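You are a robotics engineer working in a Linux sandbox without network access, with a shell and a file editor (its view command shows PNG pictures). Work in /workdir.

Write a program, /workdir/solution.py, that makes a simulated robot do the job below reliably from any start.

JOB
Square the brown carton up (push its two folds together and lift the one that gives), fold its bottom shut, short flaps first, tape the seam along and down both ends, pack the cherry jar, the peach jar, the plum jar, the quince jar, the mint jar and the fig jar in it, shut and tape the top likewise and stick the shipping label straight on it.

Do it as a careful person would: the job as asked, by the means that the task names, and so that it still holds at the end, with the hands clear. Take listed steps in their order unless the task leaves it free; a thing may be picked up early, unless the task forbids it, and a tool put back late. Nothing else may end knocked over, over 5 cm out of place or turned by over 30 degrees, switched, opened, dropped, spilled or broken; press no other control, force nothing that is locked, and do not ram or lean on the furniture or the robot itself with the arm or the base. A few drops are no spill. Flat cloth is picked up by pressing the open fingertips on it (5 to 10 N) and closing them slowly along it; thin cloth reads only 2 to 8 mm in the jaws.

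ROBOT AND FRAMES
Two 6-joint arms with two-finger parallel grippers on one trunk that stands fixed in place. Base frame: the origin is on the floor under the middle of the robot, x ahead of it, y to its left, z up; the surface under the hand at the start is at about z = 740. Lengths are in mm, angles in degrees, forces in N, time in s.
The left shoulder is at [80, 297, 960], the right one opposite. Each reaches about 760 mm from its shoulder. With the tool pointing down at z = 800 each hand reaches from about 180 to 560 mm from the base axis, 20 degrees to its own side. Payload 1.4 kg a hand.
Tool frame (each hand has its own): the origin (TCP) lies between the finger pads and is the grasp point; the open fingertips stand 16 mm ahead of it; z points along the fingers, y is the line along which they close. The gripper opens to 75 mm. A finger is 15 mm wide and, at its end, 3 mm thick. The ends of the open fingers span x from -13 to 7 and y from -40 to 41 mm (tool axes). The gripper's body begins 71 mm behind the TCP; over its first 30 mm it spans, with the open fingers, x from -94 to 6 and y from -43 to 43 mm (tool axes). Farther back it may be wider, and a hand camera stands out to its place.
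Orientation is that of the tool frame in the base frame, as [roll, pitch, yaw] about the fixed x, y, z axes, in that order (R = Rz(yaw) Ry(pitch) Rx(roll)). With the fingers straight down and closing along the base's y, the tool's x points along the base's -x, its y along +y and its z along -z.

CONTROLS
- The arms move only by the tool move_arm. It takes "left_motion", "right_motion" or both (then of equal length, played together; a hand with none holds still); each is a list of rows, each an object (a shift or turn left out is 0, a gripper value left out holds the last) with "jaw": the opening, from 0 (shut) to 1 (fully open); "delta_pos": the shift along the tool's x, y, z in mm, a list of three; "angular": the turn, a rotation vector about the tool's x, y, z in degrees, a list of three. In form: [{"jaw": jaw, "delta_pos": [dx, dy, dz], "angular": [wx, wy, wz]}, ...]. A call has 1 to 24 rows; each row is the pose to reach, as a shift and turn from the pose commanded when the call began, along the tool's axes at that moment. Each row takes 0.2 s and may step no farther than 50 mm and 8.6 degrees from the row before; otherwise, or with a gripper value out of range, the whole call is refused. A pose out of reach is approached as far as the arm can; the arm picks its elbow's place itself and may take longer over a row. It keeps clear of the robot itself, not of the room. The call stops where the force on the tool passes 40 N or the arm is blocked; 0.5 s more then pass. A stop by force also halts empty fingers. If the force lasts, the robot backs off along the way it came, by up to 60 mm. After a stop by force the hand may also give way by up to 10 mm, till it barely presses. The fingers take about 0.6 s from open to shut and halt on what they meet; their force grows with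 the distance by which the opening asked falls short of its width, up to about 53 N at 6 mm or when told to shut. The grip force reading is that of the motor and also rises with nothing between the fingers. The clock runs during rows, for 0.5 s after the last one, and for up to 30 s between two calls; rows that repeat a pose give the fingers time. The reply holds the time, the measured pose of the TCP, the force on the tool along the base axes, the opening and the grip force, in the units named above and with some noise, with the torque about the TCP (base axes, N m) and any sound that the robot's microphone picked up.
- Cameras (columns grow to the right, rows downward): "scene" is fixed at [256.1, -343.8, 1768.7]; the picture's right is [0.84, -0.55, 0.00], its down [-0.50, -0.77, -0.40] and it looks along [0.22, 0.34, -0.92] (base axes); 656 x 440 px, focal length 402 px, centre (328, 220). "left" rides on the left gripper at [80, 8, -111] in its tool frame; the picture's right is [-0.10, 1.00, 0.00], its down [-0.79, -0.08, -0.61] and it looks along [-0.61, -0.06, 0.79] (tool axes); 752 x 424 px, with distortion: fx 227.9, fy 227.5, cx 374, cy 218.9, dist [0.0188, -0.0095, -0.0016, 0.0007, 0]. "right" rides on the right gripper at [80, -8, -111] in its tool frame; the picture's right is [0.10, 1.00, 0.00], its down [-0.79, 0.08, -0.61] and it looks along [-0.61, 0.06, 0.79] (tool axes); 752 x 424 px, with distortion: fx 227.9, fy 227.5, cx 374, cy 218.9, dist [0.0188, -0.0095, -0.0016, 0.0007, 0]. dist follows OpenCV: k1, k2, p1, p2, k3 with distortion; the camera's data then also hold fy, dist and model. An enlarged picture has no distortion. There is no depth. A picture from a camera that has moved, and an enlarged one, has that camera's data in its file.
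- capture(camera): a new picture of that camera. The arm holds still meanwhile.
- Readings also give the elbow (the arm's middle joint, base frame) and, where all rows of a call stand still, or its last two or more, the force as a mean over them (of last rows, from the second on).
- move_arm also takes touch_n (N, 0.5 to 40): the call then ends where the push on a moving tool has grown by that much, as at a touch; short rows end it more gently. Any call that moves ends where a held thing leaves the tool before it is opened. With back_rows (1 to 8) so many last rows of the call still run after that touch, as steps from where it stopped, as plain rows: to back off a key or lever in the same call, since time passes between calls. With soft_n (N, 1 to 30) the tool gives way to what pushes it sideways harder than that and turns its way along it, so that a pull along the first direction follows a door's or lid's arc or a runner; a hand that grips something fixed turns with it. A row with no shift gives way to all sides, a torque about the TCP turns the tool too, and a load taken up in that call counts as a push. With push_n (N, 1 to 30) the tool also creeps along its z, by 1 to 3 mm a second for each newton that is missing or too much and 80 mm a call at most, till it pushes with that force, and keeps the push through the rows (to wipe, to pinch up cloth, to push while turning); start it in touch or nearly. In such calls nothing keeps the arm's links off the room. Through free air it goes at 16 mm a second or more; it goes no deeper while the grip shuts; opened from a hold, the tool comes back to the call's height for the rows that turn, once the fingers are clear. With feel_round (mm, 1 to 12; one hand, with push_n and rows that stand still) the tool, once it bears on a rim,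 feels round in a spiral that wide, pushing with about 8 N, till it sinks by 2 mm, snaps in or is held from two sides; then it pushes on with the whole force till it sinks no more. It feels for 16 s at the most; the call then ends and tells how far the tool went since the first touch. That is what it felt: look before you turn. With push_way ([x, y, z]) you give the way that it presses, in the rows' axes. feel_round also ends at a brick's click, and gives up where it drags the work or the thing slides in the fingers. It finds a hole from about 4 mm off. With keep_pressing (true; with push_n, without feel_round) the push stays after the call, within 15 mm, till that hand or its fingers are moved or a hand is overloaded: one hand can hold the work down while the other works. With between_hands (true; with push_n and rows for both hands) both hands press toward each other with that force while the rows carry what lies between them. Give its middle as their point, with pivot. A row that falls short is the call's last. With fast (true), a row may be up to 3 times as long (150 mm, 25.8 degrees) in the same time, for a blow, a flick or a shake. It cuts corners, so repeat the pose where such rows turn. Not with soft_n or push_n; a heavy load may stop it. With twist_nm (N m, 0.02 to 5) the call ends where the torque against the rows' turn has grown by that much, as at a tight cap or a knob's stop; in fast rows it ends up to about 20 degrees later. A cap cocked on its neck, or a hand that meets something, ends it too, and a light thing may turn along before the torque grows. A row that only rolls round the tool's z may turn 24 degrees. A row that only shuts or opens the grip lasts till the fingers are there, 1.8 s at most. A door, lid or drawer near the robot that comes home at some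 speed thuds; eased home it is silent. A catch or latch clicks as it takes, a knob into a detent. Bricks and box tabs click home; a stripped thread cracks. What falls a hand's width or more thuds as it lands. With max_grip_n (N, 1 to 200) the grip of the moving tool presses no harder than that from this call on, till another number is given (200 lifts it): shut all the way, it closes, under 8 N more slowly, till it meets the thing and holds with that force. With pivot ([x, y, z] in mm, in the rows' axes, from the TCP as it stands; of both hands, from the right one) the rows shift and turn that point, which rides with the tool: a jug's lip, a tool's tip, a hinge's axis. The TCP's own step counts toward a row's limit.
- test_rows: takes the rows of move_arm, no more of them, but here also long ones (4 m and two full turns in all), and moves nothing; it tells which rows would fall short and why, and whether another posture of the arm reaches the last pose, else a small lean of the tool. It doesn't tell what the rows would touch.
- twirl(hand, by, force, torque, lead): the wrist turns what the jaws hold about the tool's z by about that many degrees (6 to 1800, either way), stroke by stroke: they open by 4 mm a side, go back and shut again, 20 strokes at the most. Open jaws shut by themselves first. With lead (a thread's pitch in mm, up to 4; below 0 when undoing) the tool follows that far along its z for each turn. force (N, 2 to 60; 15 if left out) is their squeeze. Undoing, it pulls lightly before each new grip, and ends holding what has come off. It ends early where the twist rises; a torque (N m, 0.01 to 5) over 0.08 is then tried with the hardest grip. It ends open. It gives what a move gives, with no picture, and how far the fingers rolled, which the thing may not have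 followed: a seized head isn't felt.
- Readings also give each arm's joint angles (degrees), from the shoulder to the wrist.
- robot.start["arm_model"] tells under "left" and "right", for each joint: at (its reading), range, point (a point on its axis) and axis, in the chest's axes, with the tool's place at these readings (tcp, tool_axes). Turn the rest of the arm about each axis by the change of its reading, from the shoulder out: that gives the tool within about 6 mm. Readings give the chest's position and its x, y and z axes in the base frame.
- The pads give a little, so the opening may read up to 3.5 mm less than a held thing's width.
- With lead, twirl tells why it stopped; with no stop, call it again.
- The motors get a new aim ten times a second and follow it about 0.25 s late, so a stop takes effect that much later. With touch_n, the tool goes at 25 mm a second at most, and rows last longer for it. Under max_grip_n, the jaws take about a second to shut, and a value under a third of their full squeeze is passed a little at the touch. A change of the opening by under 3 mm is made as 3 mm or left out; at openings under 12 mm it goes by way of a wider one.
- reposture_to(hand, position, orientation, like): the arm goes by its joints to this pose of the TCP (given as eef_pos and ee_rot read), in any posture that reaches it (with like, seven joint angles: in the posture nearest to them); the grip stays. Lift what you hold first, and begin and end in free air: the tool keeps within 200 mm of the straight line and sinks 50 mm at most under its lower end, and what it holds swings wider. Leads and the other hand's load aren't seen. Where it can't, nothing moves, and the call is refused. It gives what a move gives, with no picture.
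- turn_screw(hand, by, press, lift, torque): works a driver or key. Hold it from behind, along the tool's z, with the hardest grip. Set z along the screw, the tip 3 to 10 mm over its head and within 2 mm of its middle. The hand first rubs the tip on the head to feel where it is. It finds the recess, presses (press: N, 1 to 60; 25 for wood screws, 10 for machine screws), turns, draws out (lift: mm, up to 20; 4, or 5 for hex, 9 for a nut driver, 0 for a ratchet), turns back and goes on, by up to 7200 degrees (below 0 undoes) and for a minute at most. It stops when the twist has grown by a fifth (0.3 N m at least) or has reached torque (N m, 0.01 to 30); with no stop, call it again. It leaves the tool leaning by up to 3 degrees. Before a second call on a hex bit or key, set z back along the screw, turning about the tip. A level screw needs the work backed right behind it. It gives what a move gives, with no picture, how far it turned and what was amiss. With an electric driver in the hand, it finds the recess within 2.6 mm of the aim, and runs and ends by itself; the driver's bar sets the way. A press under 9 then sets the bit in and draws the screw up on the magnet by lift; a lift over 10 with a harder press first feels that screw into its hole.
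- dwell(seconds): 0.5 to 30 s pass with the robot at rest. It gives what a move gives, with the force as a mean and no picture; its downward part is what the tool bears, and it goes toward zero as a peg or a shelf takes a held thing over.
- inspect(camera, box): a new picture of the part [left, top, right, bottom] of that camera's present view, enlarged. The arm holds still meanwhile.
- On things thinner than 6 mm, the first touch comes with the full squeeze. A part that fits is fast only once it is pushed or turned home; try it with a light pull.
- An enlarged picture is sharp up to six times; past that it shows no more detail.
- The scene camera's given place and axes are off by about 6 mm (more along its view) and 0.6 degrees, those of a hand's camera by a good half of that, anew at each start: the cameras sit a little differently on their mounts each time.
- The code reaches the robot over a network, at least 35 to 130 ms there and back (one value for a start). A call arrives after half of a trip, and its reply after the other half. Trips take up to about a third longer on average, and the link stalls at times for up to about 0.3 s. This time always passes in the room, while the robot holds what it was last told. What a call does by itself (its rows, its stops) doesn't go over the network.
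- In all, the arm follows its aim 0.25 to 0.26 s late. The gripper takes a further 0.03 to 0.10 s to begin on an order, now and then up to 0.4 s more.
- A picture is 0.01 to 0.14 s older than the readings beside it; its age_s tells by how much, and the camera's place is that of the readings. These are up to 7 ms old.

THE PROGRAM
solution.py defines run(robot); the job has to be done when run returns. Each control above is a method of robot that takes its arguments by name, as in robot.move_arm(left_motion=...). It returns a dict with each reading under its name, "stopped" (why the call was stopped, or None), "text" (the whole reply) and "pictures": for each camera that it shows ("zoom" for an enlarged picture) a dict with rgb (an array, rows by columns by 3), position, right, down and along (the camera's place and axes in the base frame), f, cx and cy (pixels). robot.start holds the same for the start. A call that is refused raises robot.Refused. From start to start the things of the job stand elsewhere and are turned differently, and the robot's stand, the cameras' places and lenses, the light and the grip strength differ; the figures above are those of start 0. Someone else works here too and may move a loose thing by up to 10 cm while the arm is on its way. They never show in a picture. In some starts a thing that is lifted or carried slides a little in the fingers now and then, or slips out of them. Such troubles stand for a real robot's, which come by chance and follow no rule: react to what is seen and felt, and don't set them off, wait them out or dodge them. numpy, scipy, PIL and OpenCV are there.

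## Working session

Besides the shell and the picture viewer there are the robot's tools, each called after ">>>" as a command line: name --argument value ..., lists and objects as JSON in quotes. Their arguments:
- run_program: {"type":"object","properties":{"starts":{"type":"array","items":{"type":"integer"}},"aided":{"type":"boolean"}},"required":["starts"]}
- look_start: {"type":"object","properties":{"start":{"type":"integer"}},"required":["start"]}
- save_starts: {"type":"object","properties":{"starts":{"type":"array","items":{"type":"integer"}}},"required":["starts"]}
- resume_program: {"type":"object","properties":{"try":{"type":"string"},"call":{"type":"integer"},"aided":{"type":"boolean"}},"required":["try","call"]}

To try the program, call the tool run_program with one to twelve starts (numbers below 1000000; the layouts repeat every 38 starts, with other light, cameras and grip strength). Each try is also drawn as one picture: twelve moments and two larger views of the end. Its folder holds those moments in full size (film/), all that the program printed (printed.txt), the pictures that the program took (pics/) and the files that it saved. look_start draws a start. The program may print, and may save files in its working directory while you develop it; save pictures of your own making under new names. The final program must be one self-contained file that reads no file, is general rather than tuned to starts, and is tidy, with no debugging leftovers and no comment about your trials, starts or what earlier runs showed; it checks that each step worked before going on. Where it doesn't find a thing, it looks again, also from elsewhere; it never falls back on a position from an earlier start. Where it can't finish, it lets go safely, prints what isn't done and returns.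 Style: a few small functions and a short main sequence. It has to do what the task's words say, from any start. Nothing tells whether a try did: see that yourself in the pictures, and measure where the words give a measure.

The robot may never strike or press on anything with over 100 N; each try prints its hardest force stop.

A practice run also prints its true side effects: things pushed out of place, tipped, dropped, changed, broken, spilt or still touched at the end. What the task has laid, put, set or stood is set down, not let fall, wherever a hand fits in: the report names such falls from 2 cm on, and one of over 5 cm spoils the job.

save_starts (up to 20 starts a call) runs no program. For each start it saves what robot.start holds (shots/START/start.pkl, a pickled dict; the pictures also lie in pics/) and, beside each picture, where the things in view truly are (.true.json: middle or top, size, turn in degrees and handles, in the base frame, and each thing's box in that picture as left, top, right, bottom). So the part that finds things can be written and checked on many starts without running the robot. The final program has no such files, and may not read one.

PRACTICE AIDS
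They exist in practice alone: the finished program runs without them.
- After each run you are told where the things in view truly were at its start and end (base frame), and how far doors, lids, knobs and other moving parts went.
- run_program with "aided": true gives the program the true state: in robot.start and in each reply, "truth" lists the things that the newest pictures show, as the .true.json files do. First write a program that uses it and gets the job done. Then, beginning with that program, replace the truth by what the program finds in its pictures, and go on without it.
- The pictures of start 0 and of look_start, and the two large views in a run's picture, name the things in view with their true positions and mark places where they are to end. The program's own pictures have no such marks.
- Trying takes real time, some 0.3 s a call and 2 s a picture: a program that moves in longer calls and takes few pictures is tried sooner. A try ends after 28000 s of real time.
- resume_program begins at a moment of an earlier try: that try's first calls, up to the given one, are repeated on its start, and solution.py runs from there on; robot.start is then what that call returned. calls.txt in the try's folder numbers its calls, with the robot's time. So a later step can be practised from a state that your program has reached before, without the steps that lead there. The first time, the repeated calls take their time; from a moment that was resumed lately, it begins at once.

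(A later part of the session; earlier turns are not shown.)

```bash
cd /workdir/src && wc -l *.py
```

```text
   169 arms.py
    14 b.py
     7 cache.py
   117 dev.py
    10 ed.py
   141 fetch.py
   127 fold.py
   185 geo.py
     9 m.py
    52 main.py
    46 o.py
    44 off.py
    89 pack.py
   146 plan.py
   117 room.py
   164 shift.py
   195 sight.py
   108 square.py
   115 survey.py
     5 t.py
    34 t1.py
    20 t10.py
     8 t11.py
    15 t12.py
    26 t13.py
    25 t14.py
    12 t15.py
    11 t16.py
     9 t17.py
    30 t18.py
    17 t19.py
     4 t2.py
     5 t20.py
     7 t21.py
    17 t22.py
     7 t23.py
     8 t24.py
     6 t3.py
    26 t4.py
    20 t5.py
    11 t6.py
    28 t7.py
    55 t8.py
    20 t9.py
    86 tape.py
   149 things.py
     8 v.py
    18 w.py
    22 x1.py
    16 x2.py
    10 x3.py
     7 x4.py
    28 x5.py
    17 x6.py
    19 x7.py
  2661 total
```

```bash
cd /workdir/src && cat geo.py arms.py
```

```text
"""Erects, packs, tapes and labels a carton. Millimetres, degrees and newtons; poses are 4 x 4 matrices in the base frame."""
from contextlib import suppress

import cv2
import numpy as np
from numpy.linalg import inv, norm
from scipy.linalg import block_diag
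from scipy.ndimage import gaussian_filter1d
from scipy.optimize import linear_sum_assignment
from scipy.spatial.transform import Rotation

TABLE = 740.0
LEFT, RIGHT = SIDES = ('left', 'right')
BOTH = 'both'
SIGN = {LEFT: 1, RIGHT: -1}
SHOULDER = {side: np.array([60, 300 * k, 960]) for side, k in SIGN.items()}
X, Y, Z = np.eye(3)
DOWN = np.diag([-1.0, 1.0, -1.0])


class Trouble(Exception):
    """A step did not go as meant."""


# ---------------------------------------------------------------- geometry

def vec(*v):
    return np.array(v, float)


def unit(v):
    return np.asarray(v, float) / norm(v, axis=-1, keepdims=True)


def sincos(deg):
    return np.sin(np.radians(deg)), np.cos(np.radians(deg))


def bearing(v):
    return np.degrees(np.arctan2(v[1], v[0]))


def wrapped(deg, period=360):
    return (deg + period / 2) % period - period / 2


def turn(w):
    return cv2.Rodrigues(np.radians(np.asarray(w, float)))[0]


def rot(axis, deg):
    return turn(unit(axis) * deg)


def rotvec(R):
    return np.degrees(Rotation.from_matrix(R).as_rotvec())


def frame(z, x):
    """Axes with the third along z and the first as near to x as can be."""
    z = unit(z)
    x = unit(x - np.dot(x, z) * z)
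    return np.column_stack([x, np.cross(z, x), z])


def pose(p, R=np.eye(3)):
    T = np.eye(4)
    T[:3, :3], T[:3, 3] = R, p
    return T


def placed(x, y, yaw, z=TABLE):
    return pose((x, y, z), rot(Z, yaw))


def held(p, R, spot=(0, 0, 16)):
    """The pose with axes R that brings this spot of the tool (by default its tip) to p."""
    return pose(p - R @ vec(*spot), R)


def touching(p, R):
    """The pose with axes R in which the shut fingertips just touch a level face at p."""
    return raised(held(p, R), 3 * abs(R[2, 1]) + max(-7 * R[2, 0], 11 * R[2, 0]))


def at(T, p):
    return np.asarray(p, float) @ np.swapaxes(T[..., :3, :3], -1, -2) + (T[:3, 3] if T.ndim == 2 else T[..., None, :3, 3])


def raised(T, height):
    return pose(T[:3, 3] + height * Z, T[:3, :3])


def nudged(T, twist):
    return pose(T[:3, 3] + twist[:3], turn(twist[3:]) @ T[:3, :3])


def gap(A, B):
    """The shift and turn that take pose A to pose B."""
    return np.r_[B[:3, 3] - A[:3, 3], rotvec(B[:3, :3] @ A[:3, :3].T)]


def between(A, B, share):
    return nudged(A, share * gap(A, B))


def grid(*axes):
    return np.stack(np.meshgrid(*axes, indexing='ij'), -1).reshape(-1, len(axes)).astype(float)


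# ---------------------------------------------------------------- the arms' build

LIMITS = np.array([[-148, 148], [-88, 118], [2, 175], [-88, 88], [2, 178], [-118, 118]], float)
WRIST, LENS = vec(-44, 0, -166.3), vec(80, 0, -111)
STIFFNESS = vec(5.3, 4.6, 4.6, 0.29, 0.27, 0.18)
FRICTION = vec(0.06, 0.25, 0.15, 0.9, 0.85, 1.0)
BACKLASH = vec(0.16, 0.08, 0.05, 0.45, 0.43, 0.53)
# An arm's hidden faults: joint zeros, sag under gravity, mounting, link lengths, camera mount.
FAULT_MEAN = vec(0, 0, -.4, 0, .2, 0, .04, .07, .6, .35, *[0] * 5, -.5, -.8, 0, 0, 0, 1, 0, 0, 0)
FAULT_SPREAD = vec(.8, .8, 1, 2.2, 1.4, 2.8, .05, .12, .35, .3, 5, 4, 3, .3, .3, 1.6, 1.6, 1.5, 3.4, 2.6, 3.6, .35, .3, .3)


def chain(side, q):
    """Joint places, joint axes and the tool's pose at the six joint angles q."""
    s = SIGN[side]
    places = [vec(x, 300 * s, z) for x, z in ((60, 919), (80, 960), (80, 1224), (325, 1284), (325, 1210), (325, 1175))]
    T, P, A = np.eye(4), [], []
    for p, a, deg in zip(places, (-s * Z, Y, Y, Y, s * X, s * Z), q - vec(0, 0, 90, 90, 90, 0)):
        P.append(at(T, p))
        A.append(T[:3, :3] @ a)
        T = T @ held(p, turn(a * deg), p)
    return np.array(P), np.array(A), T @ pose((281, 300 * s, 1043.7), DOWN)


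def joints(side, T):
    """The joint angles that put the tool at T (one pose or many); the elbow's passes its end where T is too far."""
    s, R, upper, fore = SIGN[side], T[..., :3, :3], 264, np.hypot(245, 60)
    w = T[..., :3, 3] + R @ WRIST - SHOULDER[side]
    swing = np.arctan2(w[..., 1], w[..., 0])
    c, n = np.cos(swing), np.sin(swing)
    z, x, w = [(c * v[..., 0] + n * v[..., 1], c * v[..., 1] - n * v[..., 0], v[..., 2]) for v in (R[..., 2], R[..., 0], w)]
    pitch, lean = np.arctan2(-z[0], -z[2]), np.arcsin(np.clip(z[1], -1, 1))
    c, n = np.cos(pitch), np.sin(pitch)
    out, up = w[0] + 74 * n - 20, w[2] + 74 * c
    stretch = (out ** 2 + up ** 2 - upper ** 2 - fore ** 2) / (2 * upper * fore)
    bend = np.arccos(np.clip(stretch, -1, 0.997))
    shoulder = np.arctan2(out, up) - np.arctan2(fore * np.sin(bend), upper + fore * np.cos(bend))
    elbow = bend + np.arctan2(60, 245)
    roll = np.arctan2(-np.sin(lean) * (n * x[0] + c * x[2]) - np.cos(lean) * x[1], n * x[2] - c * x[0])
    wrist = wrapped(pitch - shoulder - elbow + np.pi, 2 * np.pi)
    return np.degrees(np.stack([-s * swing, shoulder, elbow - np.maximum(stretch - 0.997, 0), wrist, np.pi / 2 + s * lean, s * roll], -1))


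def margin(side, T):
    """About how many degrees the arm has to spare at T, before a joint's end, full stretch or the trunk."""
    q = joints(side, T)
    ends = np.minimum(q - LIMITS[:, 0], LIMITS[:, 1] - q).min(-1)
    parts = at(T, [WRIST, LENS + (25, 0, 0)])
    trunk = np.maximum(parts[..., 0] - (185, 150), parts[..., 2] - (975, 945)).min(-1)
    return np.minimum(np.minimum(ends, (q[..., 2] - 28) / 1.5), trunk / 3)


def faults(side, q):
    """How each fault shifts and turns the tool (6 x 24); the first six are the joints' own turns."""
    P, A, T = chain(side, q)

    def spin(axis, centre):
        return np.r_[np.radians(np.cross(axis, T[:3, 3] - centre)), axis]

    def slide(axis):
        return np.r_[axis, 0, 0, 0]

    masses = [(1.45, (P[1] + P[2]) / 2), (1.0, (P[2] + P[3]) / 2), (0.45, 0.3 * P[3] + 0.7 * P[4]), (0.4, P[5]), (0.7, at(T, (-35, 0, -90)))]
    turns = [spin(a, c) for a, c in zip(A, P)]
    sags = [turns[j] * sum(A[j] @ np.cross(c - P[j], -0.00981 * m * Z) for m, c in masses[j - 1:]) for j in (1, 2, 3, 4)]
    mounting = [slide(a) for a in (X, Y, Z)] + [spin(a, P[0]) for a in (X, Y)]
    lengths = [slide(unit(P[j + 1] - P[j])) for j in (1, 2, 3)]
    camera = [slide(a) for a in T[:3, :3].T] + [spin(a, at(T, LENS)) for a in T[:3, :3].T]
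    return np.array(turns + sags + mounting + lengths + camera).T


def gaze(target, azimuth, dip, spin=0, distance=380):
    """The tool's pose from which its camera sees the target clear of the fingers, looking along azimuth and down by dip."""
    R = rot(Z, azimuth) @ rot(Y, dip - 90) @ DOWN @ rot(Z, spin)
    return held(target - distance * R[:, 2], R @ rot(Y, 15), LENS)


# ---------------------------------------------------------------- moving the arms

class Arm:
    """One arm: what it was last told, what it bears, and how its true pose differs from its readings."""

    def __init__(self, side, reply):
        self.side, self.fault, self.jaw, self.fingers = side, FAULT_MEAN, 75.0, pose((0, 1.8 * SIGN[side], -1))
        self.unload()
        self.read(reply)
        self.told = self.reading
        self.relax()

    def unload(self):
        self.thing, self.grip, self.load = None, None, np.zeros((0, 3))
        self.spot, self.weight, self.centre = vec(0, 0, 12), 0.0, np.zeros(3)

    def read(self, reply):
        s = self.side
        self.reading = pose(reply[s + '_eef_pos'], Rotation.from_euler('xyz', reply[s + '_ee_rot'], degrees=True).as_matrix())
        self.angles, self.width = np.delete(reply[s + '_joint angles'], 2), reply[s + '_grip_width']

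    def relax(self):
        self.goal, self.q, self.drift, self.push = self.true(), self.angles, np.zeros(6), np.zeros(3)

    def learn(self, fault):
        self.goal = nudged(self.goal, faults(self.side, self.angles)[:, :18] @ (fault - self.fault)[:18])
        self.fault = fault

    def lag(self):
        return joints(self.side, self.told) - self.angles

    def slack(self):
        return -BACKLASH * np.clip(self.lag() / FRICTION, -1, 1)

    def true(self):
        F = faults(self.side, self.angles)
        return nudged(self.reading, F[:, :18] @ self.fault[:18] + F[:, :6] @ self.slack()) @ self.fingers

    def behind(self):
        """How far the working spot of the tool falls short of its goal."""
        return at(self.goal, self.spot) - at(self.true(), self.spot)

    def give(self, q, spot):
        """Degrees that each joint gives way for a newton at this spot of the tool."""
        P, A, T = chain(self.side, q)
        return np.cross(A, at(T, spot) - P) / 1000 / STIFFNESS[:, None]

    def sag(self, q):
        return self.weight * self.give(q, self.centre)[:, 2]

    def force(self):
        """The force with which the working spot pushes, from how far the joints give way."""
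        doubt = FRICTION + 0.25
        return np.linalg.lstsq(self.give(self.angles, self.spot) / doubt[:, None], (self.lag() - self.sag(self.angles)) / doubt, rcond=None)[0]

    def order(self, T, push):
        """The pose to command so that the tool, coming along its path and pushing, truly gets to T."""
        q = self.q
        for _ in range(2):
            q = joints(self.side, nudged(T @ inv(self.fingers), -faults(self.side, q)[:, :18] @ self.fault[:18]))
        self.drift, self.q = np.clip(self.drift + (q - self.q) / 0.3, -1, 1), q
        q = q + 0.9 * self.drift * (FRICTION + BACKLASH) + self.give(q, self.spot) @ push + self.sag(q)
        return chain(self.side, np.clip(q, np.maximum(LIMITS[:, 0] + 0.5, (-180, -180, 18.2, -180, 0, -180)), LIMITS[:, 1] - 0.5))[2]


class Rig:
    """Both arms, driven by true poses."""

    def __init__(self, robot):
        self.robot, self.heard = robot, ''
        self.arm = {s: Arm(s, robot.start) for s in SIDES}

    def call(self, name, **args):
        reply = getattr(self.robot, name)(**args)
        self.heard += reply['text'].partition('heard:')[2].partition('\n')[0]
        if 'left_eef_pos' in reply:
            for arm in self.arm.values():
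                arm.read(reply)
        return reply

    def goal(self, side):
        return self.arm[side].goal

    def settle(self, side):
        """Makes the commanded pose known again: it is where the hand is."""
        T = self.arm[side].told = self.arm[side].reading
        with suppress(self.robot.Refused):
            self.call('reposture_to', hand=side, position=T[:3, 3].tolist(), orientation=Rotation.from_matrix(T[:3, :3]).as_euler('xyz', degrees=True).tolist())

    def rows(self, paths, pushes, step):
        """Cuts the hands' paths into rows; each holds the hands' goals and the poses to command for them."""
        legs = max(map(len, paths.values()))
        paths = {s: [self.goal(s)] + path + path[-1:] * (legs - len(path)) for s, path in paths.items()}

        def pieces(starts, ends, shift, swing):
            gaps = np.array([gap(starts[s], ends[s]) for s in paths])
            count = int(max(norm(gaps[:, :3], axis=1).max() / shift, norm(gaps[:, 3:], axis=1).max() / swing) - 1e-6) + 1
            return [(k / count, {s: between(starts[s], ends[s], k / count) for s in paths}) for k in range(1, count + 1)]

        last, rows = {s: self.arm[s].told for s in paths}, []
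        for leg in range(legs):
            for share, goals in pieces({s: p[leg] for s, p in paths.items()}, {s: p[leg + 1] for s, p in paths.items()}, step, np.clip(step / 5, 4, 7.5)):
                share = (leg + share) / legs
                orders = {s: self.arm[s].order(goals[s], (1 - share) * self.arm[s].push + share * pushes[s]) for s in paths}
                rows += [(goals, part) for _, part in pieces(last, orders, 49, 8.4)]
                last = orders
        return rows

    def move(self, paths, step=30.0, jaw=None, push=None, hold=0, **options):
        """Plays the hands' paths together, step mm a row, ending with these jaw openings and pushes."""
        paths = {s: [path] if isinstance(path, np.ndarray) else list(path) for s, path in paths.items()}
        pushes = {s: np.asarray((push or {}).get(s, self.arm[s].push), float) for s in paths}
        for s, width in (jaw or {}).items():
            self.arm[s].jaw = float(np.clip(width, 0, 75))
        rows = self.rows(paths, pushes, step)
        rows += rows[-1:] * hold
        for first in range(0, len(rows), 24):
            part = rows[first:first + 24]
            motion = {s + '_motion': [{'jaw': self.arm[s].jaw / 75, 'delta_pos': D[:3, 3].tolist(), 'angular': rotvec(D[:3, :3]).tolist()}
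                                      for D in (inv(self.arm[s].told) @ orders[s] for _, orders in part)] for s in paths}
            reply = self.call('move_arm', **motion, **options)
            for s in paths:
                self.arm[s].goal, self.arm[s].told, self.arm[s].push = part[-1][0][s], part[-1][1][s], pushes[s]
            self.check(reply, list(paths))

    def check(self, reply, moved):
        """A stop is a trouble, and so is a pose that a hand has stayed well short of."""
        short = [s for s in moved if f'{s} hand out of reach' in reply['text']]
        trouble = reply['stopped'] or any(norm(self.arm[s].behind()) > 15 for s in short) and 'a pose was out of reach'
        for s in SIDES if trouble else moved if short else ():
            self.settle(s)
        if trouble:
            for arm in self.arm.values():
                arm.relax()
            raise Trouble(trouble)

    def go(self, side, *path, jaw=None, push=None, **options):
        self.move({side: path or [self.goal(side)]}, jaw=None if jaw is None else {side: jaw}, push=None if push is None else {side: push}, **options)

    def press(self, paths, pushes, step=6):
        """Brings the tools into touch, and only then builds up their pushes."""
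        self.move(paths, step)
        self.move({s: [self.goal(s)] * 3 for s in pushes}, push=pushes)

    def touch_down(self, side, T, heights):
        """Lowers the tool through these heights over T until something bears it. Returns how far above T that is."""
        for height in heights:
            self.go(side, raised(T, height), step=3)
            if self.arm[side].behind()[2] < -3.5:
                break
        return height - self.arm[side].behind()[2]

    def lift(self, height, *sides):
        """Takes the tools' pushes off, and only then lifts them."""
        self.move({s: [self.goal(s)] * 2 for s in sides}, push=dict.fromkeys(sides, 0 * Z))
        self.move({s: raised(self.goal(s), height) for s in sides}, step=15)

    def grip(self, side, width, **options):
        self.go(side, jaw=width, hold=3, **options)
        return self.arm[side].width


def sweep(side, A, B, count=None):
    """A way from A to B on which the joints turn evenly."""
    a, b = joints(side, A), joints(side, B)
    count = count or int(max(np.abs(b - a).max() / 6, norm(gap(A, B)[:3]) / 35, norm(gap(A, B)[3:]) / 6.5)) + 1
    return [chain(side, a + (b - a) * k / count)[2] for k in range(1, count)] + [B]
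```

```bash
cd /workdir/src && cat sight.py things.py
```

```text
# ---------------------------------------------------------------- seeing

JITTER = vec(1, 1, 1, 0.25, 0.25, 0.25)
# Finger and body of a hand as corners in tool axes; a finger's y counts from its pad.
FINGER = np.array([(x, y, z) for x, t, z in ((7, 3, 16), (-11, 3, 16), (9, 9, -12), (-45, 9, -20), (9, 24, -55), (-90, 24, -55)) for y in (0, t)], float)
PALM = np.vstack([grid((-94, 7), (-44, 44), (-62, -90)), grid((-75, -13), (-32, 32), (-190,))])
CAMERA = grid((62, 108), (-24, 24), (-105, -150))


def hand_parts(width):
    return [(FINGER + (0, width / 2, 0)) * (1, k, 1) for k in (1, -1)] + [PALM, CAMERA]


class View:
    """A hand camera's picture, undistorted and evenly bright, and where it was taken from."""

    def __init__(self, arm, other, picture):
        self.arm, self.faults, self.shake = arm, faults(arm.side, arm.angles), np.zeros(6)
        self.tool = nudged(arm.reading, self.faults[:, :6] @ arm.slack())
        axes = frame(picture['along'], picture['right'])
        self.mount = inv(arm.reading) @ pose(picture['position'], axes)
        self.lens = np.array([[picture['f'], 0, picture['cx']], [0, picture.get('fy', picture['f']), picture['cy']], [0, 0, 1]])
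        maps = cv2.initUndistortRectifyMap(self.lens, picture.get('dist'), None, self.lens, picture['rgb'].shape[1::-1], cv2.CV_32F)
        rgb = cv2.GaussianBlur(cv2.remap(picture['rgb'].astype('f4'), *maps, cv2.INTER_CUBIC, borderMode=cv2.BORDER_REPLICATE), (0, 0), 0.6)
        self.clear = self.unhidden(rgb.shape[:2], other)
        self.rgb = rgb * np.float32(105 / rgb.mean())
        self.tints = tints(*self.rgb.transpose(2, 0, 1))

    def unhidden(self, shape, other):
        """Which pixels neither the hand's own parts nor the other hand cover."""
        own = [at(self.camera() @ inv(self.mount), part) for part in hand_parts(self.arm.width)[:3]]
        hidden = np.zeros(shape, np.uint8)
        for part in own + [at(other.true(), part) for part in hand_parts(other.width)]:
            pixels, depth = self.project(part)
            if (depth > 20).sum() > 2:
                cv2.fillConvexPoly(hidden, cv2.convexHull(pixels[depth > 20].astype(np.int32)), 1)
        hidden[[0, -1]] = hidden[:, [0, -1]] = 1
        return cv2.dilate(hidden, np.ones((9, 9))) == 0

    def camera(self, twist=0):
        return nudged(self.tool, self.faults @ self.arm.fault + self.shake + twist) @ self.mount

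    def project(self, points, twist=0):
        local = at(inv(self.camera(twist)), points) @ self.lens.T
        return local[..., :2] / np.maximum(local[..., 2:], 1), local[..., 2]

    def sample(self, image, points):
        """The image's values at these points of the room, and whether each is in view."""
        pixels, depth = self.project(points)
        u, v = np.moveaxis(np.clip(pixels + 0.5, 0, np.array(self.clear.shape[::-1]) - 1).astype(int), -1, 0)
        return image[v, u], self.clear[v, u] & (depth > 20)


def tints(r, g, b):
    """For each colour a map from -1 (surely not) to 1 (surely so)."""
    total = r + g + b + 20
    warm, red = (r - b) / total, (r - g) / total
    scores = {'card': np.minimum((warm - 0.03) / 0.04, (0.2 - red) / 0.04), 'red': ((r - 2 * g + b) / total - 0.12) / 0.08,
              'white': (np.minimum(np.minimum(r, g), b) - 125) / 45, 'teal': np.minimum((-warm - 0.04) / 0.03, (-red - 0.045) / 0.025)}
    return {name: np.clip(score, -1, 1) for name, score in scores.items()}


def normals(faces):
    return unit(np.cross(faces[:, 1] - faces[:, 0], faces[:, 2] - faces[:, 1]))


def covering(faces, eye, points):
    """Where on the sight line from the eye (0) to each point (1) the nearest face lies; inf if there is none."""
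    rays, corners, n = (points - eye).T, faces - eye, normals(faces)
    sides = np.cross(corners, np.roll(corners, -1, 1)) @ rays
    share = (n * corners[:, 0]).sum(1)[:, None] / np.minimum(n @ rays, -1e-9)
    return np.where((sides <= 0).all(1), share, np.inf).min(0)


class Outline:
    """Points on the edges of a thing that a view should show, each with the direction across its edge."""

    def __init__(self, view, thing, state, spacing):
        faces, self.thing, self.eye = thing.faces(state), thing, view.camera()[:3, 3]
        n, ends = normals(faces), np.roll(faces, -1, 1)
        lengths = norm(ends - faces, axis=2)
        lit = ((self.eye - faces[:, 0]) * n).sum(1) > 0
        lit &= (lengths[:, :2].min(1) > 4) | (n[:, 2] > 0.5)
        counts = (np.round(lengths / spacing + 0.2) * lit[:, None]).astype(int).ravel()
        self.face, self.corner = np.divmod(np.repeat(np.arange(len(counts)), counts), faces.shape[1])
        self.share = np.concatenate([(np.arange(c) + 0.5) / max(c, 1) for c in counts])[:, None]
        self.faces, self.points = faces[lit], self.at(faces)
        self.across = unit(np.cross((ends - faces)[self.face, self.corner], n[self.face]))
        self.shown = self.cover(-0.3) > 0.985
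        self.rim = np.isinf(self.cover(0.8))
        self.along = unit((ends - faces)[self.face, self.corner])

    def at(self, faces):
        return (1 - self.share) * faces[self.face, self.corner] + self.share * np.roll(faces, -1, 1)[self.face, self.corner]

    def cover(self, offset):
        return covering(self.faces, self.eye, self.points + offset * self.across) if len(self.points) else np.zeros(0)

    def probes(self, offset):
        """Pairs of points just inside and just outside the thing's rim."""
        good = self.rim & np.isfinite(self.cover(-offset)) & np.isinf(self.cover(offset))
        return (self.points + np.multiply.outer((-offset, offset), self.across))[:, good]


def contrast(views, thing, moves, offsets):
    """For each of these moves of the thing: how many probes of its rim the views bear out, and how many they show."""
    borne = shown = np.zeros(len(moves))
    for view in views:
        outline = Outline(view, thing, thing.state, max(10, 2.5 * offsets[0]))
        probes = np.hstack([outline.probes(offset) for offset in offsets])
        (inner, seen), (outer, also) = [view.sample(view.tints[thing.colour], at(moves, p)) for p in probes]
        borne, shown = borne + (seen * also * (inner - outer) / 2).sum(1), shown + (seen * also).sum(1)
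    return borne, shown


def moves_about(centre, shifts, turns):
    moves = np.tile(np.eye(4), (len(turns), 1, 1))
    moves[:, :3, :3] = Rotation.from_rotvec(turns, degrees=True).as_matrix()
    moves[:, :3, 3] = centre - moves[:, :3, :3] @ centre + shifts
    return moves


def spread(bounds, steps):
    return grid(*[step * np.arange(-(bound // step), bound // step + 1) for bound, step in zip(bounds, steps)])


def search(views, thing, radius, swing, step):
    """The shift (x, y, yaw) within these bounds that lays the thing's rim best on the views."""
    size = np.ptp(thing.faces(thing.state).reshape(-1, 3), axis=0).max()
    steps = vec(step, step, np.degrees(2 * step / size))
    shifts = spread((radius, radius, swing), steps)
    borne, shown = contrast(views, thing, moves_about(vec(*thing.state[:2], 0), shifts * (1, 1, 0), shifts * Z), (step, 2.5 * step))
    return shifts[(borne - 0.15 * shown - 0.05 * norm(shifts / steps, axis=1)).argmax()]


def aim_error(view, thing):
    """The twist of the hand, about its camera, that lays the thing's rim best on the view."""
    camera = view.camera()
    turns = spread((11, 11, 8), (1.2, 1.2, 2)) @ camera[:3, :3].T
    moves = moves_about(camera[:3, 3], 0, turns)
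    borne, shown = contrast([view], thing, moves, (10, 25))
    return gap(view.tool, inv(moves[(borne - 0.15 * shown - 0.1 * norm(turns, axis=1)).argmax()]) @ view.tool)


def edges(view, outline, reach):
    """Finds the picture's edge within reach pixels of each point: which are in view, which were found, where, and their normals."""
    start, depth = view.project(outline.points)
    normal = unit(view.project(outline.points + 0.1 * outline.along)[0] - start + 1e-9) @ [[0, 1], [-1, 0]]
    steps = np.arange(-reach - 3, reach + 3.01, 0.25)
    u, v = np.moveaxis(start[:, None] + steps[:, None] * normal[:, None], -1, 0).astype('f4')
    profile, tint, clear = [cv2.remap(image, u, v, cv2.INTER_LINEAR) for image in (view.rgb, view.tints[outline.thing.colour], view.clear.astype('f4'))]
    if reach > 4:
        slope = -60 * gaussian_filter1d(tint, reach, axis=1, order=1) * reach * outline.rim[:, None]
    else:
        slope = 4 * norm(gaussian_filter1d(profile, 2, axis=1, order=1), axis=2) * (np.roll(tint, 10, 1) > -0.5)
    peaks = (slope >= np.roll(slope, 1, 1)) & (slope > np.roll(slope, -1, 1)) & (np.abs(steps) <= reach)
    best = (slope * peaks * np.exp(-(steps / reach) ** 2)).argmax(1)
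    seen = outline.shown & (depth > 30) & (clear[:, len(steps) // 2] > 0.9)
    return seen, seen & ((slope * peaks * clear)[np.arange(len(best)), best] > 9), start + steps[best, None] * normal, normal


def refine(view, thing, doubt, shake=0, reaches=(6, 4, 3, 2, 2)):
    """Fits the thing's state, and the arms' faults as far as doubt (the covariance of both) allows, to the view's edges.

    Returns the change of state and faults, its covariance, and the share of the rim that lies on an edge.
    """
    n, first = len(thing.state), 24 * SIDES.index(view.arm.side)
    prior, twisting = block_diag(doubt, np.diag(JITTER ** 2)), np.zeros((6, n + 54))
    twisting[:, n + first:n + first + 24], twisting[:, -6:] = view.faults, np.eye(6)
    x, after, support = np.r_[np.zeros(n + 48), shake + np.zeros(6)], prior, 0.0
    for reach in reaches:
        view.shake, state = twisting @ x, thing.state + x[:n]
        outline = Outline(view, thing, state, 7)
        if not outline.shown.any():
            break
        seen, found, target, normal = edges(view, outline, reach)

        def miss(points, twist=0):
            return ((target - view.project(points, twist)[0]) * normal).sum(1)[found]

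        error = miss(outline.points)
        J = np.array([error - miss(outline.points, d) for d in 0.01 * np.eye(6)]).T @ twisting / 0.01
        for k in np.flatnonzero(doubt.diagonal()[:n]):
            J[:, k] = (error - miss(outline.at(thing.faces(state + 0.01 * np.eye(n)[k])))) / 0.01
        dx = np.zeros_like(x)
        for scale in (reach, reach / 2, reach / 4):
            weight = np.where(outline.rim[found], 1.0, 0.3) / (1 + ((error - J @ dx) / scale) ** 2) / max(1, scale)
            after = np.linalg.solve(np.eye(len(x)) + prior @ (J.T * weight) @ J, prior)
            dx = after @ (J.T * weight) @ (error + J @ x) - x
        x = x + dx
        support = (outline.rim[found] & (np.abs(error - J @ dx) < 1.2)).sum() / max((seen & outline.rim).sum(), thing.fewest)
    view.shake = np.zeros(6)
    return x[:-6], after[:-6, :-6], support


# ---------------------------------------------------------------- the things

CARD, FLAP, LID = 3.5, 75.3, 61.0
BOX_SIDES = np.array([(0, 1, 3, 2), (4, 6, 7, 5), (0, 4, 5, 1), (2, 3, 7, 6), (0, 2, 6, 4), (1, 5, 7, 3)])
UNIT_BOX = grid((0, 1), (0, 1), (0, 1))


def disc(x, y, z, radius, count=12):
    s, c = np.multiply(sincos(np.arange(count) * 360 / count), radius / np.cos(np.pi / count))
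    return np.column_stack([x + c, y + s, z + 0 * s])


def corners(low, high):
    return vec(*low) + UNIT_BOX * (vec(*high) - low)


def skin(low, high):
    """Points on the edges of a cuboid."""
    spots = grid(*[np.linspace(0, 1, 5)] * 3)
    return vec(*low) + spots[(spots % 1 == 0).sum(1) > 1] * (vec(*high) - low)


def solid(low, high, radius=0, T=np.eye(4)):
    """A cuboid, or one widened sideways by a radius: its pose, half size and that radius."""
    return T @ pose((vec(*low) + high) / 2), (vec(*high) - low) / 2, radius


def distance(points, T, half, radius):
    d = np.abs(at(inv(T), points)) - half
    side = norm(np.maximum(d[..., :2], 0), axis=-1) + np.minimum(d[..., :2].max(-1), 0) - radius
    return np.hypot(np.maximum(side, 0), np.maximum(d[..., 2], 0)) + np.minimum(np.maximum(side, d[..., 2]), 0)


class Thing:
    """Something rigid on the table, known by its faces of one colour. Its state is x, y and yaw."""
    name = colour = shape = parts = None
    swing, fewest = 40, 25

    def __init__(self, state=(0, 0, 0)):
        self.state = vec(*state)

    def faces(self, state):
        return at(self.pose(state), np.array([np.pad(face, ((0, len(self.shape[0]) - len(face)), (0, 0)), 'edge') for face in self.shape], float))

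    def pose(self, state=None):
        return placed(*self.state if state is None else state)

    def solids(self):
        return [(self.pose() @ T, half, radius) for T, half, radius in self.parts]

    def outline(self):
        """Points on its skin, in its own axes."""
        rings = [at(T, corners(-half, half)[:, None] + disc(0, 0, 0, radius)) for T, half, radius in self.parts]
        return np.unique(np.concatenate(rings).reshape(-1, 3).round(), axis=0)

    def spread(self):
        return vec(7, 7, self.swing / 10)


class Jar(Thing):
    name, colour, moves = 'jar', 'white', 0
    weight, centre, width, opening = 1.5, (0, 0, 30), 49, 68
    shape, parts = [disc(0, 0, LID, 19.7)], [solid((0, 0, 0), (0, 0, LID), 25)]


class Hub(Thing):
    colour, swing, shape = 'red', 0, [disc(0, 0, 54, 37.4)]


class Gun(Thing):
    """The tape gun on its side: origin under the hub of the roll, x from the handle toward the roller."""
    name, colour, shape = 'tape gun', 'red', [*Hub.shape, *corners((-188, -37.3, 14.5), (-59.5, -16.7, 43))[BOX_SIDES]]
    weight, centre, width, opening = 4.5, (-2.5, -12, 29), 21.5, 55
    parts = [solid((0, 0, 0), (0, 0, 58), 52), solid((-188, -38, 10), (-50, -16, 43)), solid((40, -75, 0), (120, -20, 56))]


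class HeldGun(Gun):
    """The gun in the jaws. Its state is how far it has slid along its own axes, and turned about the jaws."""
    shape = [disc(0, 0, 54, 38, 36)]

    def __init__(self, tool, grip):
        super().__init__((0, 0, 0, 0))
        self.tool, self.grip = tool, grip

    def pose(self, state=None):
        *slide, pitch = self.state if state is None else state
        return self.tool @ inv(self.grip) @ held(self.grip[:3, 3] + slide, rot(Y, pitch), self.grip[:3, 3])


class Label(Thing):
    """The label on its feeder: x runs from its free end along it."""
    name, colour, shape = 'label', 'white', corners((-57, -38, 74), (57, 38, 75))[BOX_SIDES[5:]]
    parts = [solid((-34, -60, 0), (86, 60, 75)), solid((-57, -38, 70), (-30, 38, 76))]


class Board(Thing):
    """The leaning sheet of instructions behind the work."""
    name, colour, shape = 'instruction sheet', 'white', [np.array([(0, 210, 0), (0, -210, 0), (135, -210, 265), (135, 210, 265)])]
    parts = [solid((0, -210, 0), (120, 210, 297), 0, pose((0, 0, 0), rot(Y, 27)))]


class Carton:
    """The carton. Its own axes: x along the seam, z along the tube. Walls and flaps count -y, +x, +y, -x.

    Its state is x, y, yaw, the walls' corner angle, and how far the four flaps at +z and the four at -z are bent in.
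    """
    name, colour, swing, fewest = 'carton', 'card', 40, 40
    LYING = np.column_stack([Y, Z, X])

    def __init__(self, state=(0, 0, 0, 178, *[0] * 8)):
        self.state, self.axes, self.else_forms = vec(*state), self.LYING, []

    def slabs(self, state):
        """The corners of the twelve panels in the carton's own axes."""
        s, c = sincos(state[3])
        slant, slabs = 75 * vec(c, s, 0), []
        folds = [-110 * X - slant, 110 * X - slant, 110 * X + slant, -110 * X + slant]
        for k, (a, b) in enumerate(zip(folds, folds[1:] + folds[:1])):
            along = unit(b - a)
            hinge, inset, out = (42, 2.8 * along, np.cross(along, Z)) if k % 2 else (46, 2 * along, np.cross(along, Z))
            slabs.append((a - hinge * Z, b - a, 2 * hinge * Z, CARD * out))
            for end, bend, first, last in ((1, state[4 + k], a + inset, b - inset), (-1, state[8 + k], b - inset, a + inset)):
                s, c = sincos(bend)
                thickness = CARD * (c * out + end * s * Z)
                slabs.append((first + end * hinge * Z + (CARD * out - thickness) / 2, last - first, FLAP * (end * c * Z - s * out), thickness))
        slabs = np.array(slabs)
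        return slabs[:, :1] + UNIT_BOX @ slabs[:, 1:]

    def pose(self, state=None):
        """Where the carton's own axes lie as it rests on the table."""
        state = self.state if state is None else state
        return placed(*state[:3], TABLE - (self.slabs(state) @ self.axes[2]).min()) @ pose((0, 0, 0), self.axes)

    def faces(self, state):
        slabs = self.slabs(state)[slice(3, 9) if self.state[3] > 172 else slice(12)]
        return at(self.pose(state), slabs[:, BOX_SIDES].reshape(-1, 4, 3))

    def bounds(self):
        points = self.slabs(self.state).reshape(-1, 3)
        return points.min(0), points.max(0)

    def solids(self):
        return [solid(*self.bounds(), 0, self.pose())]

    def spread(self):
        """How well its state is known before a fit; flaps that it rests on or that lie flat are taken as they are."""
        return vec(6, 6, 3, *[0] * 9) if self.state[3] > 172 else vec(6, 6, 3, 3, *[5] * 4, *[0] * 4)
```

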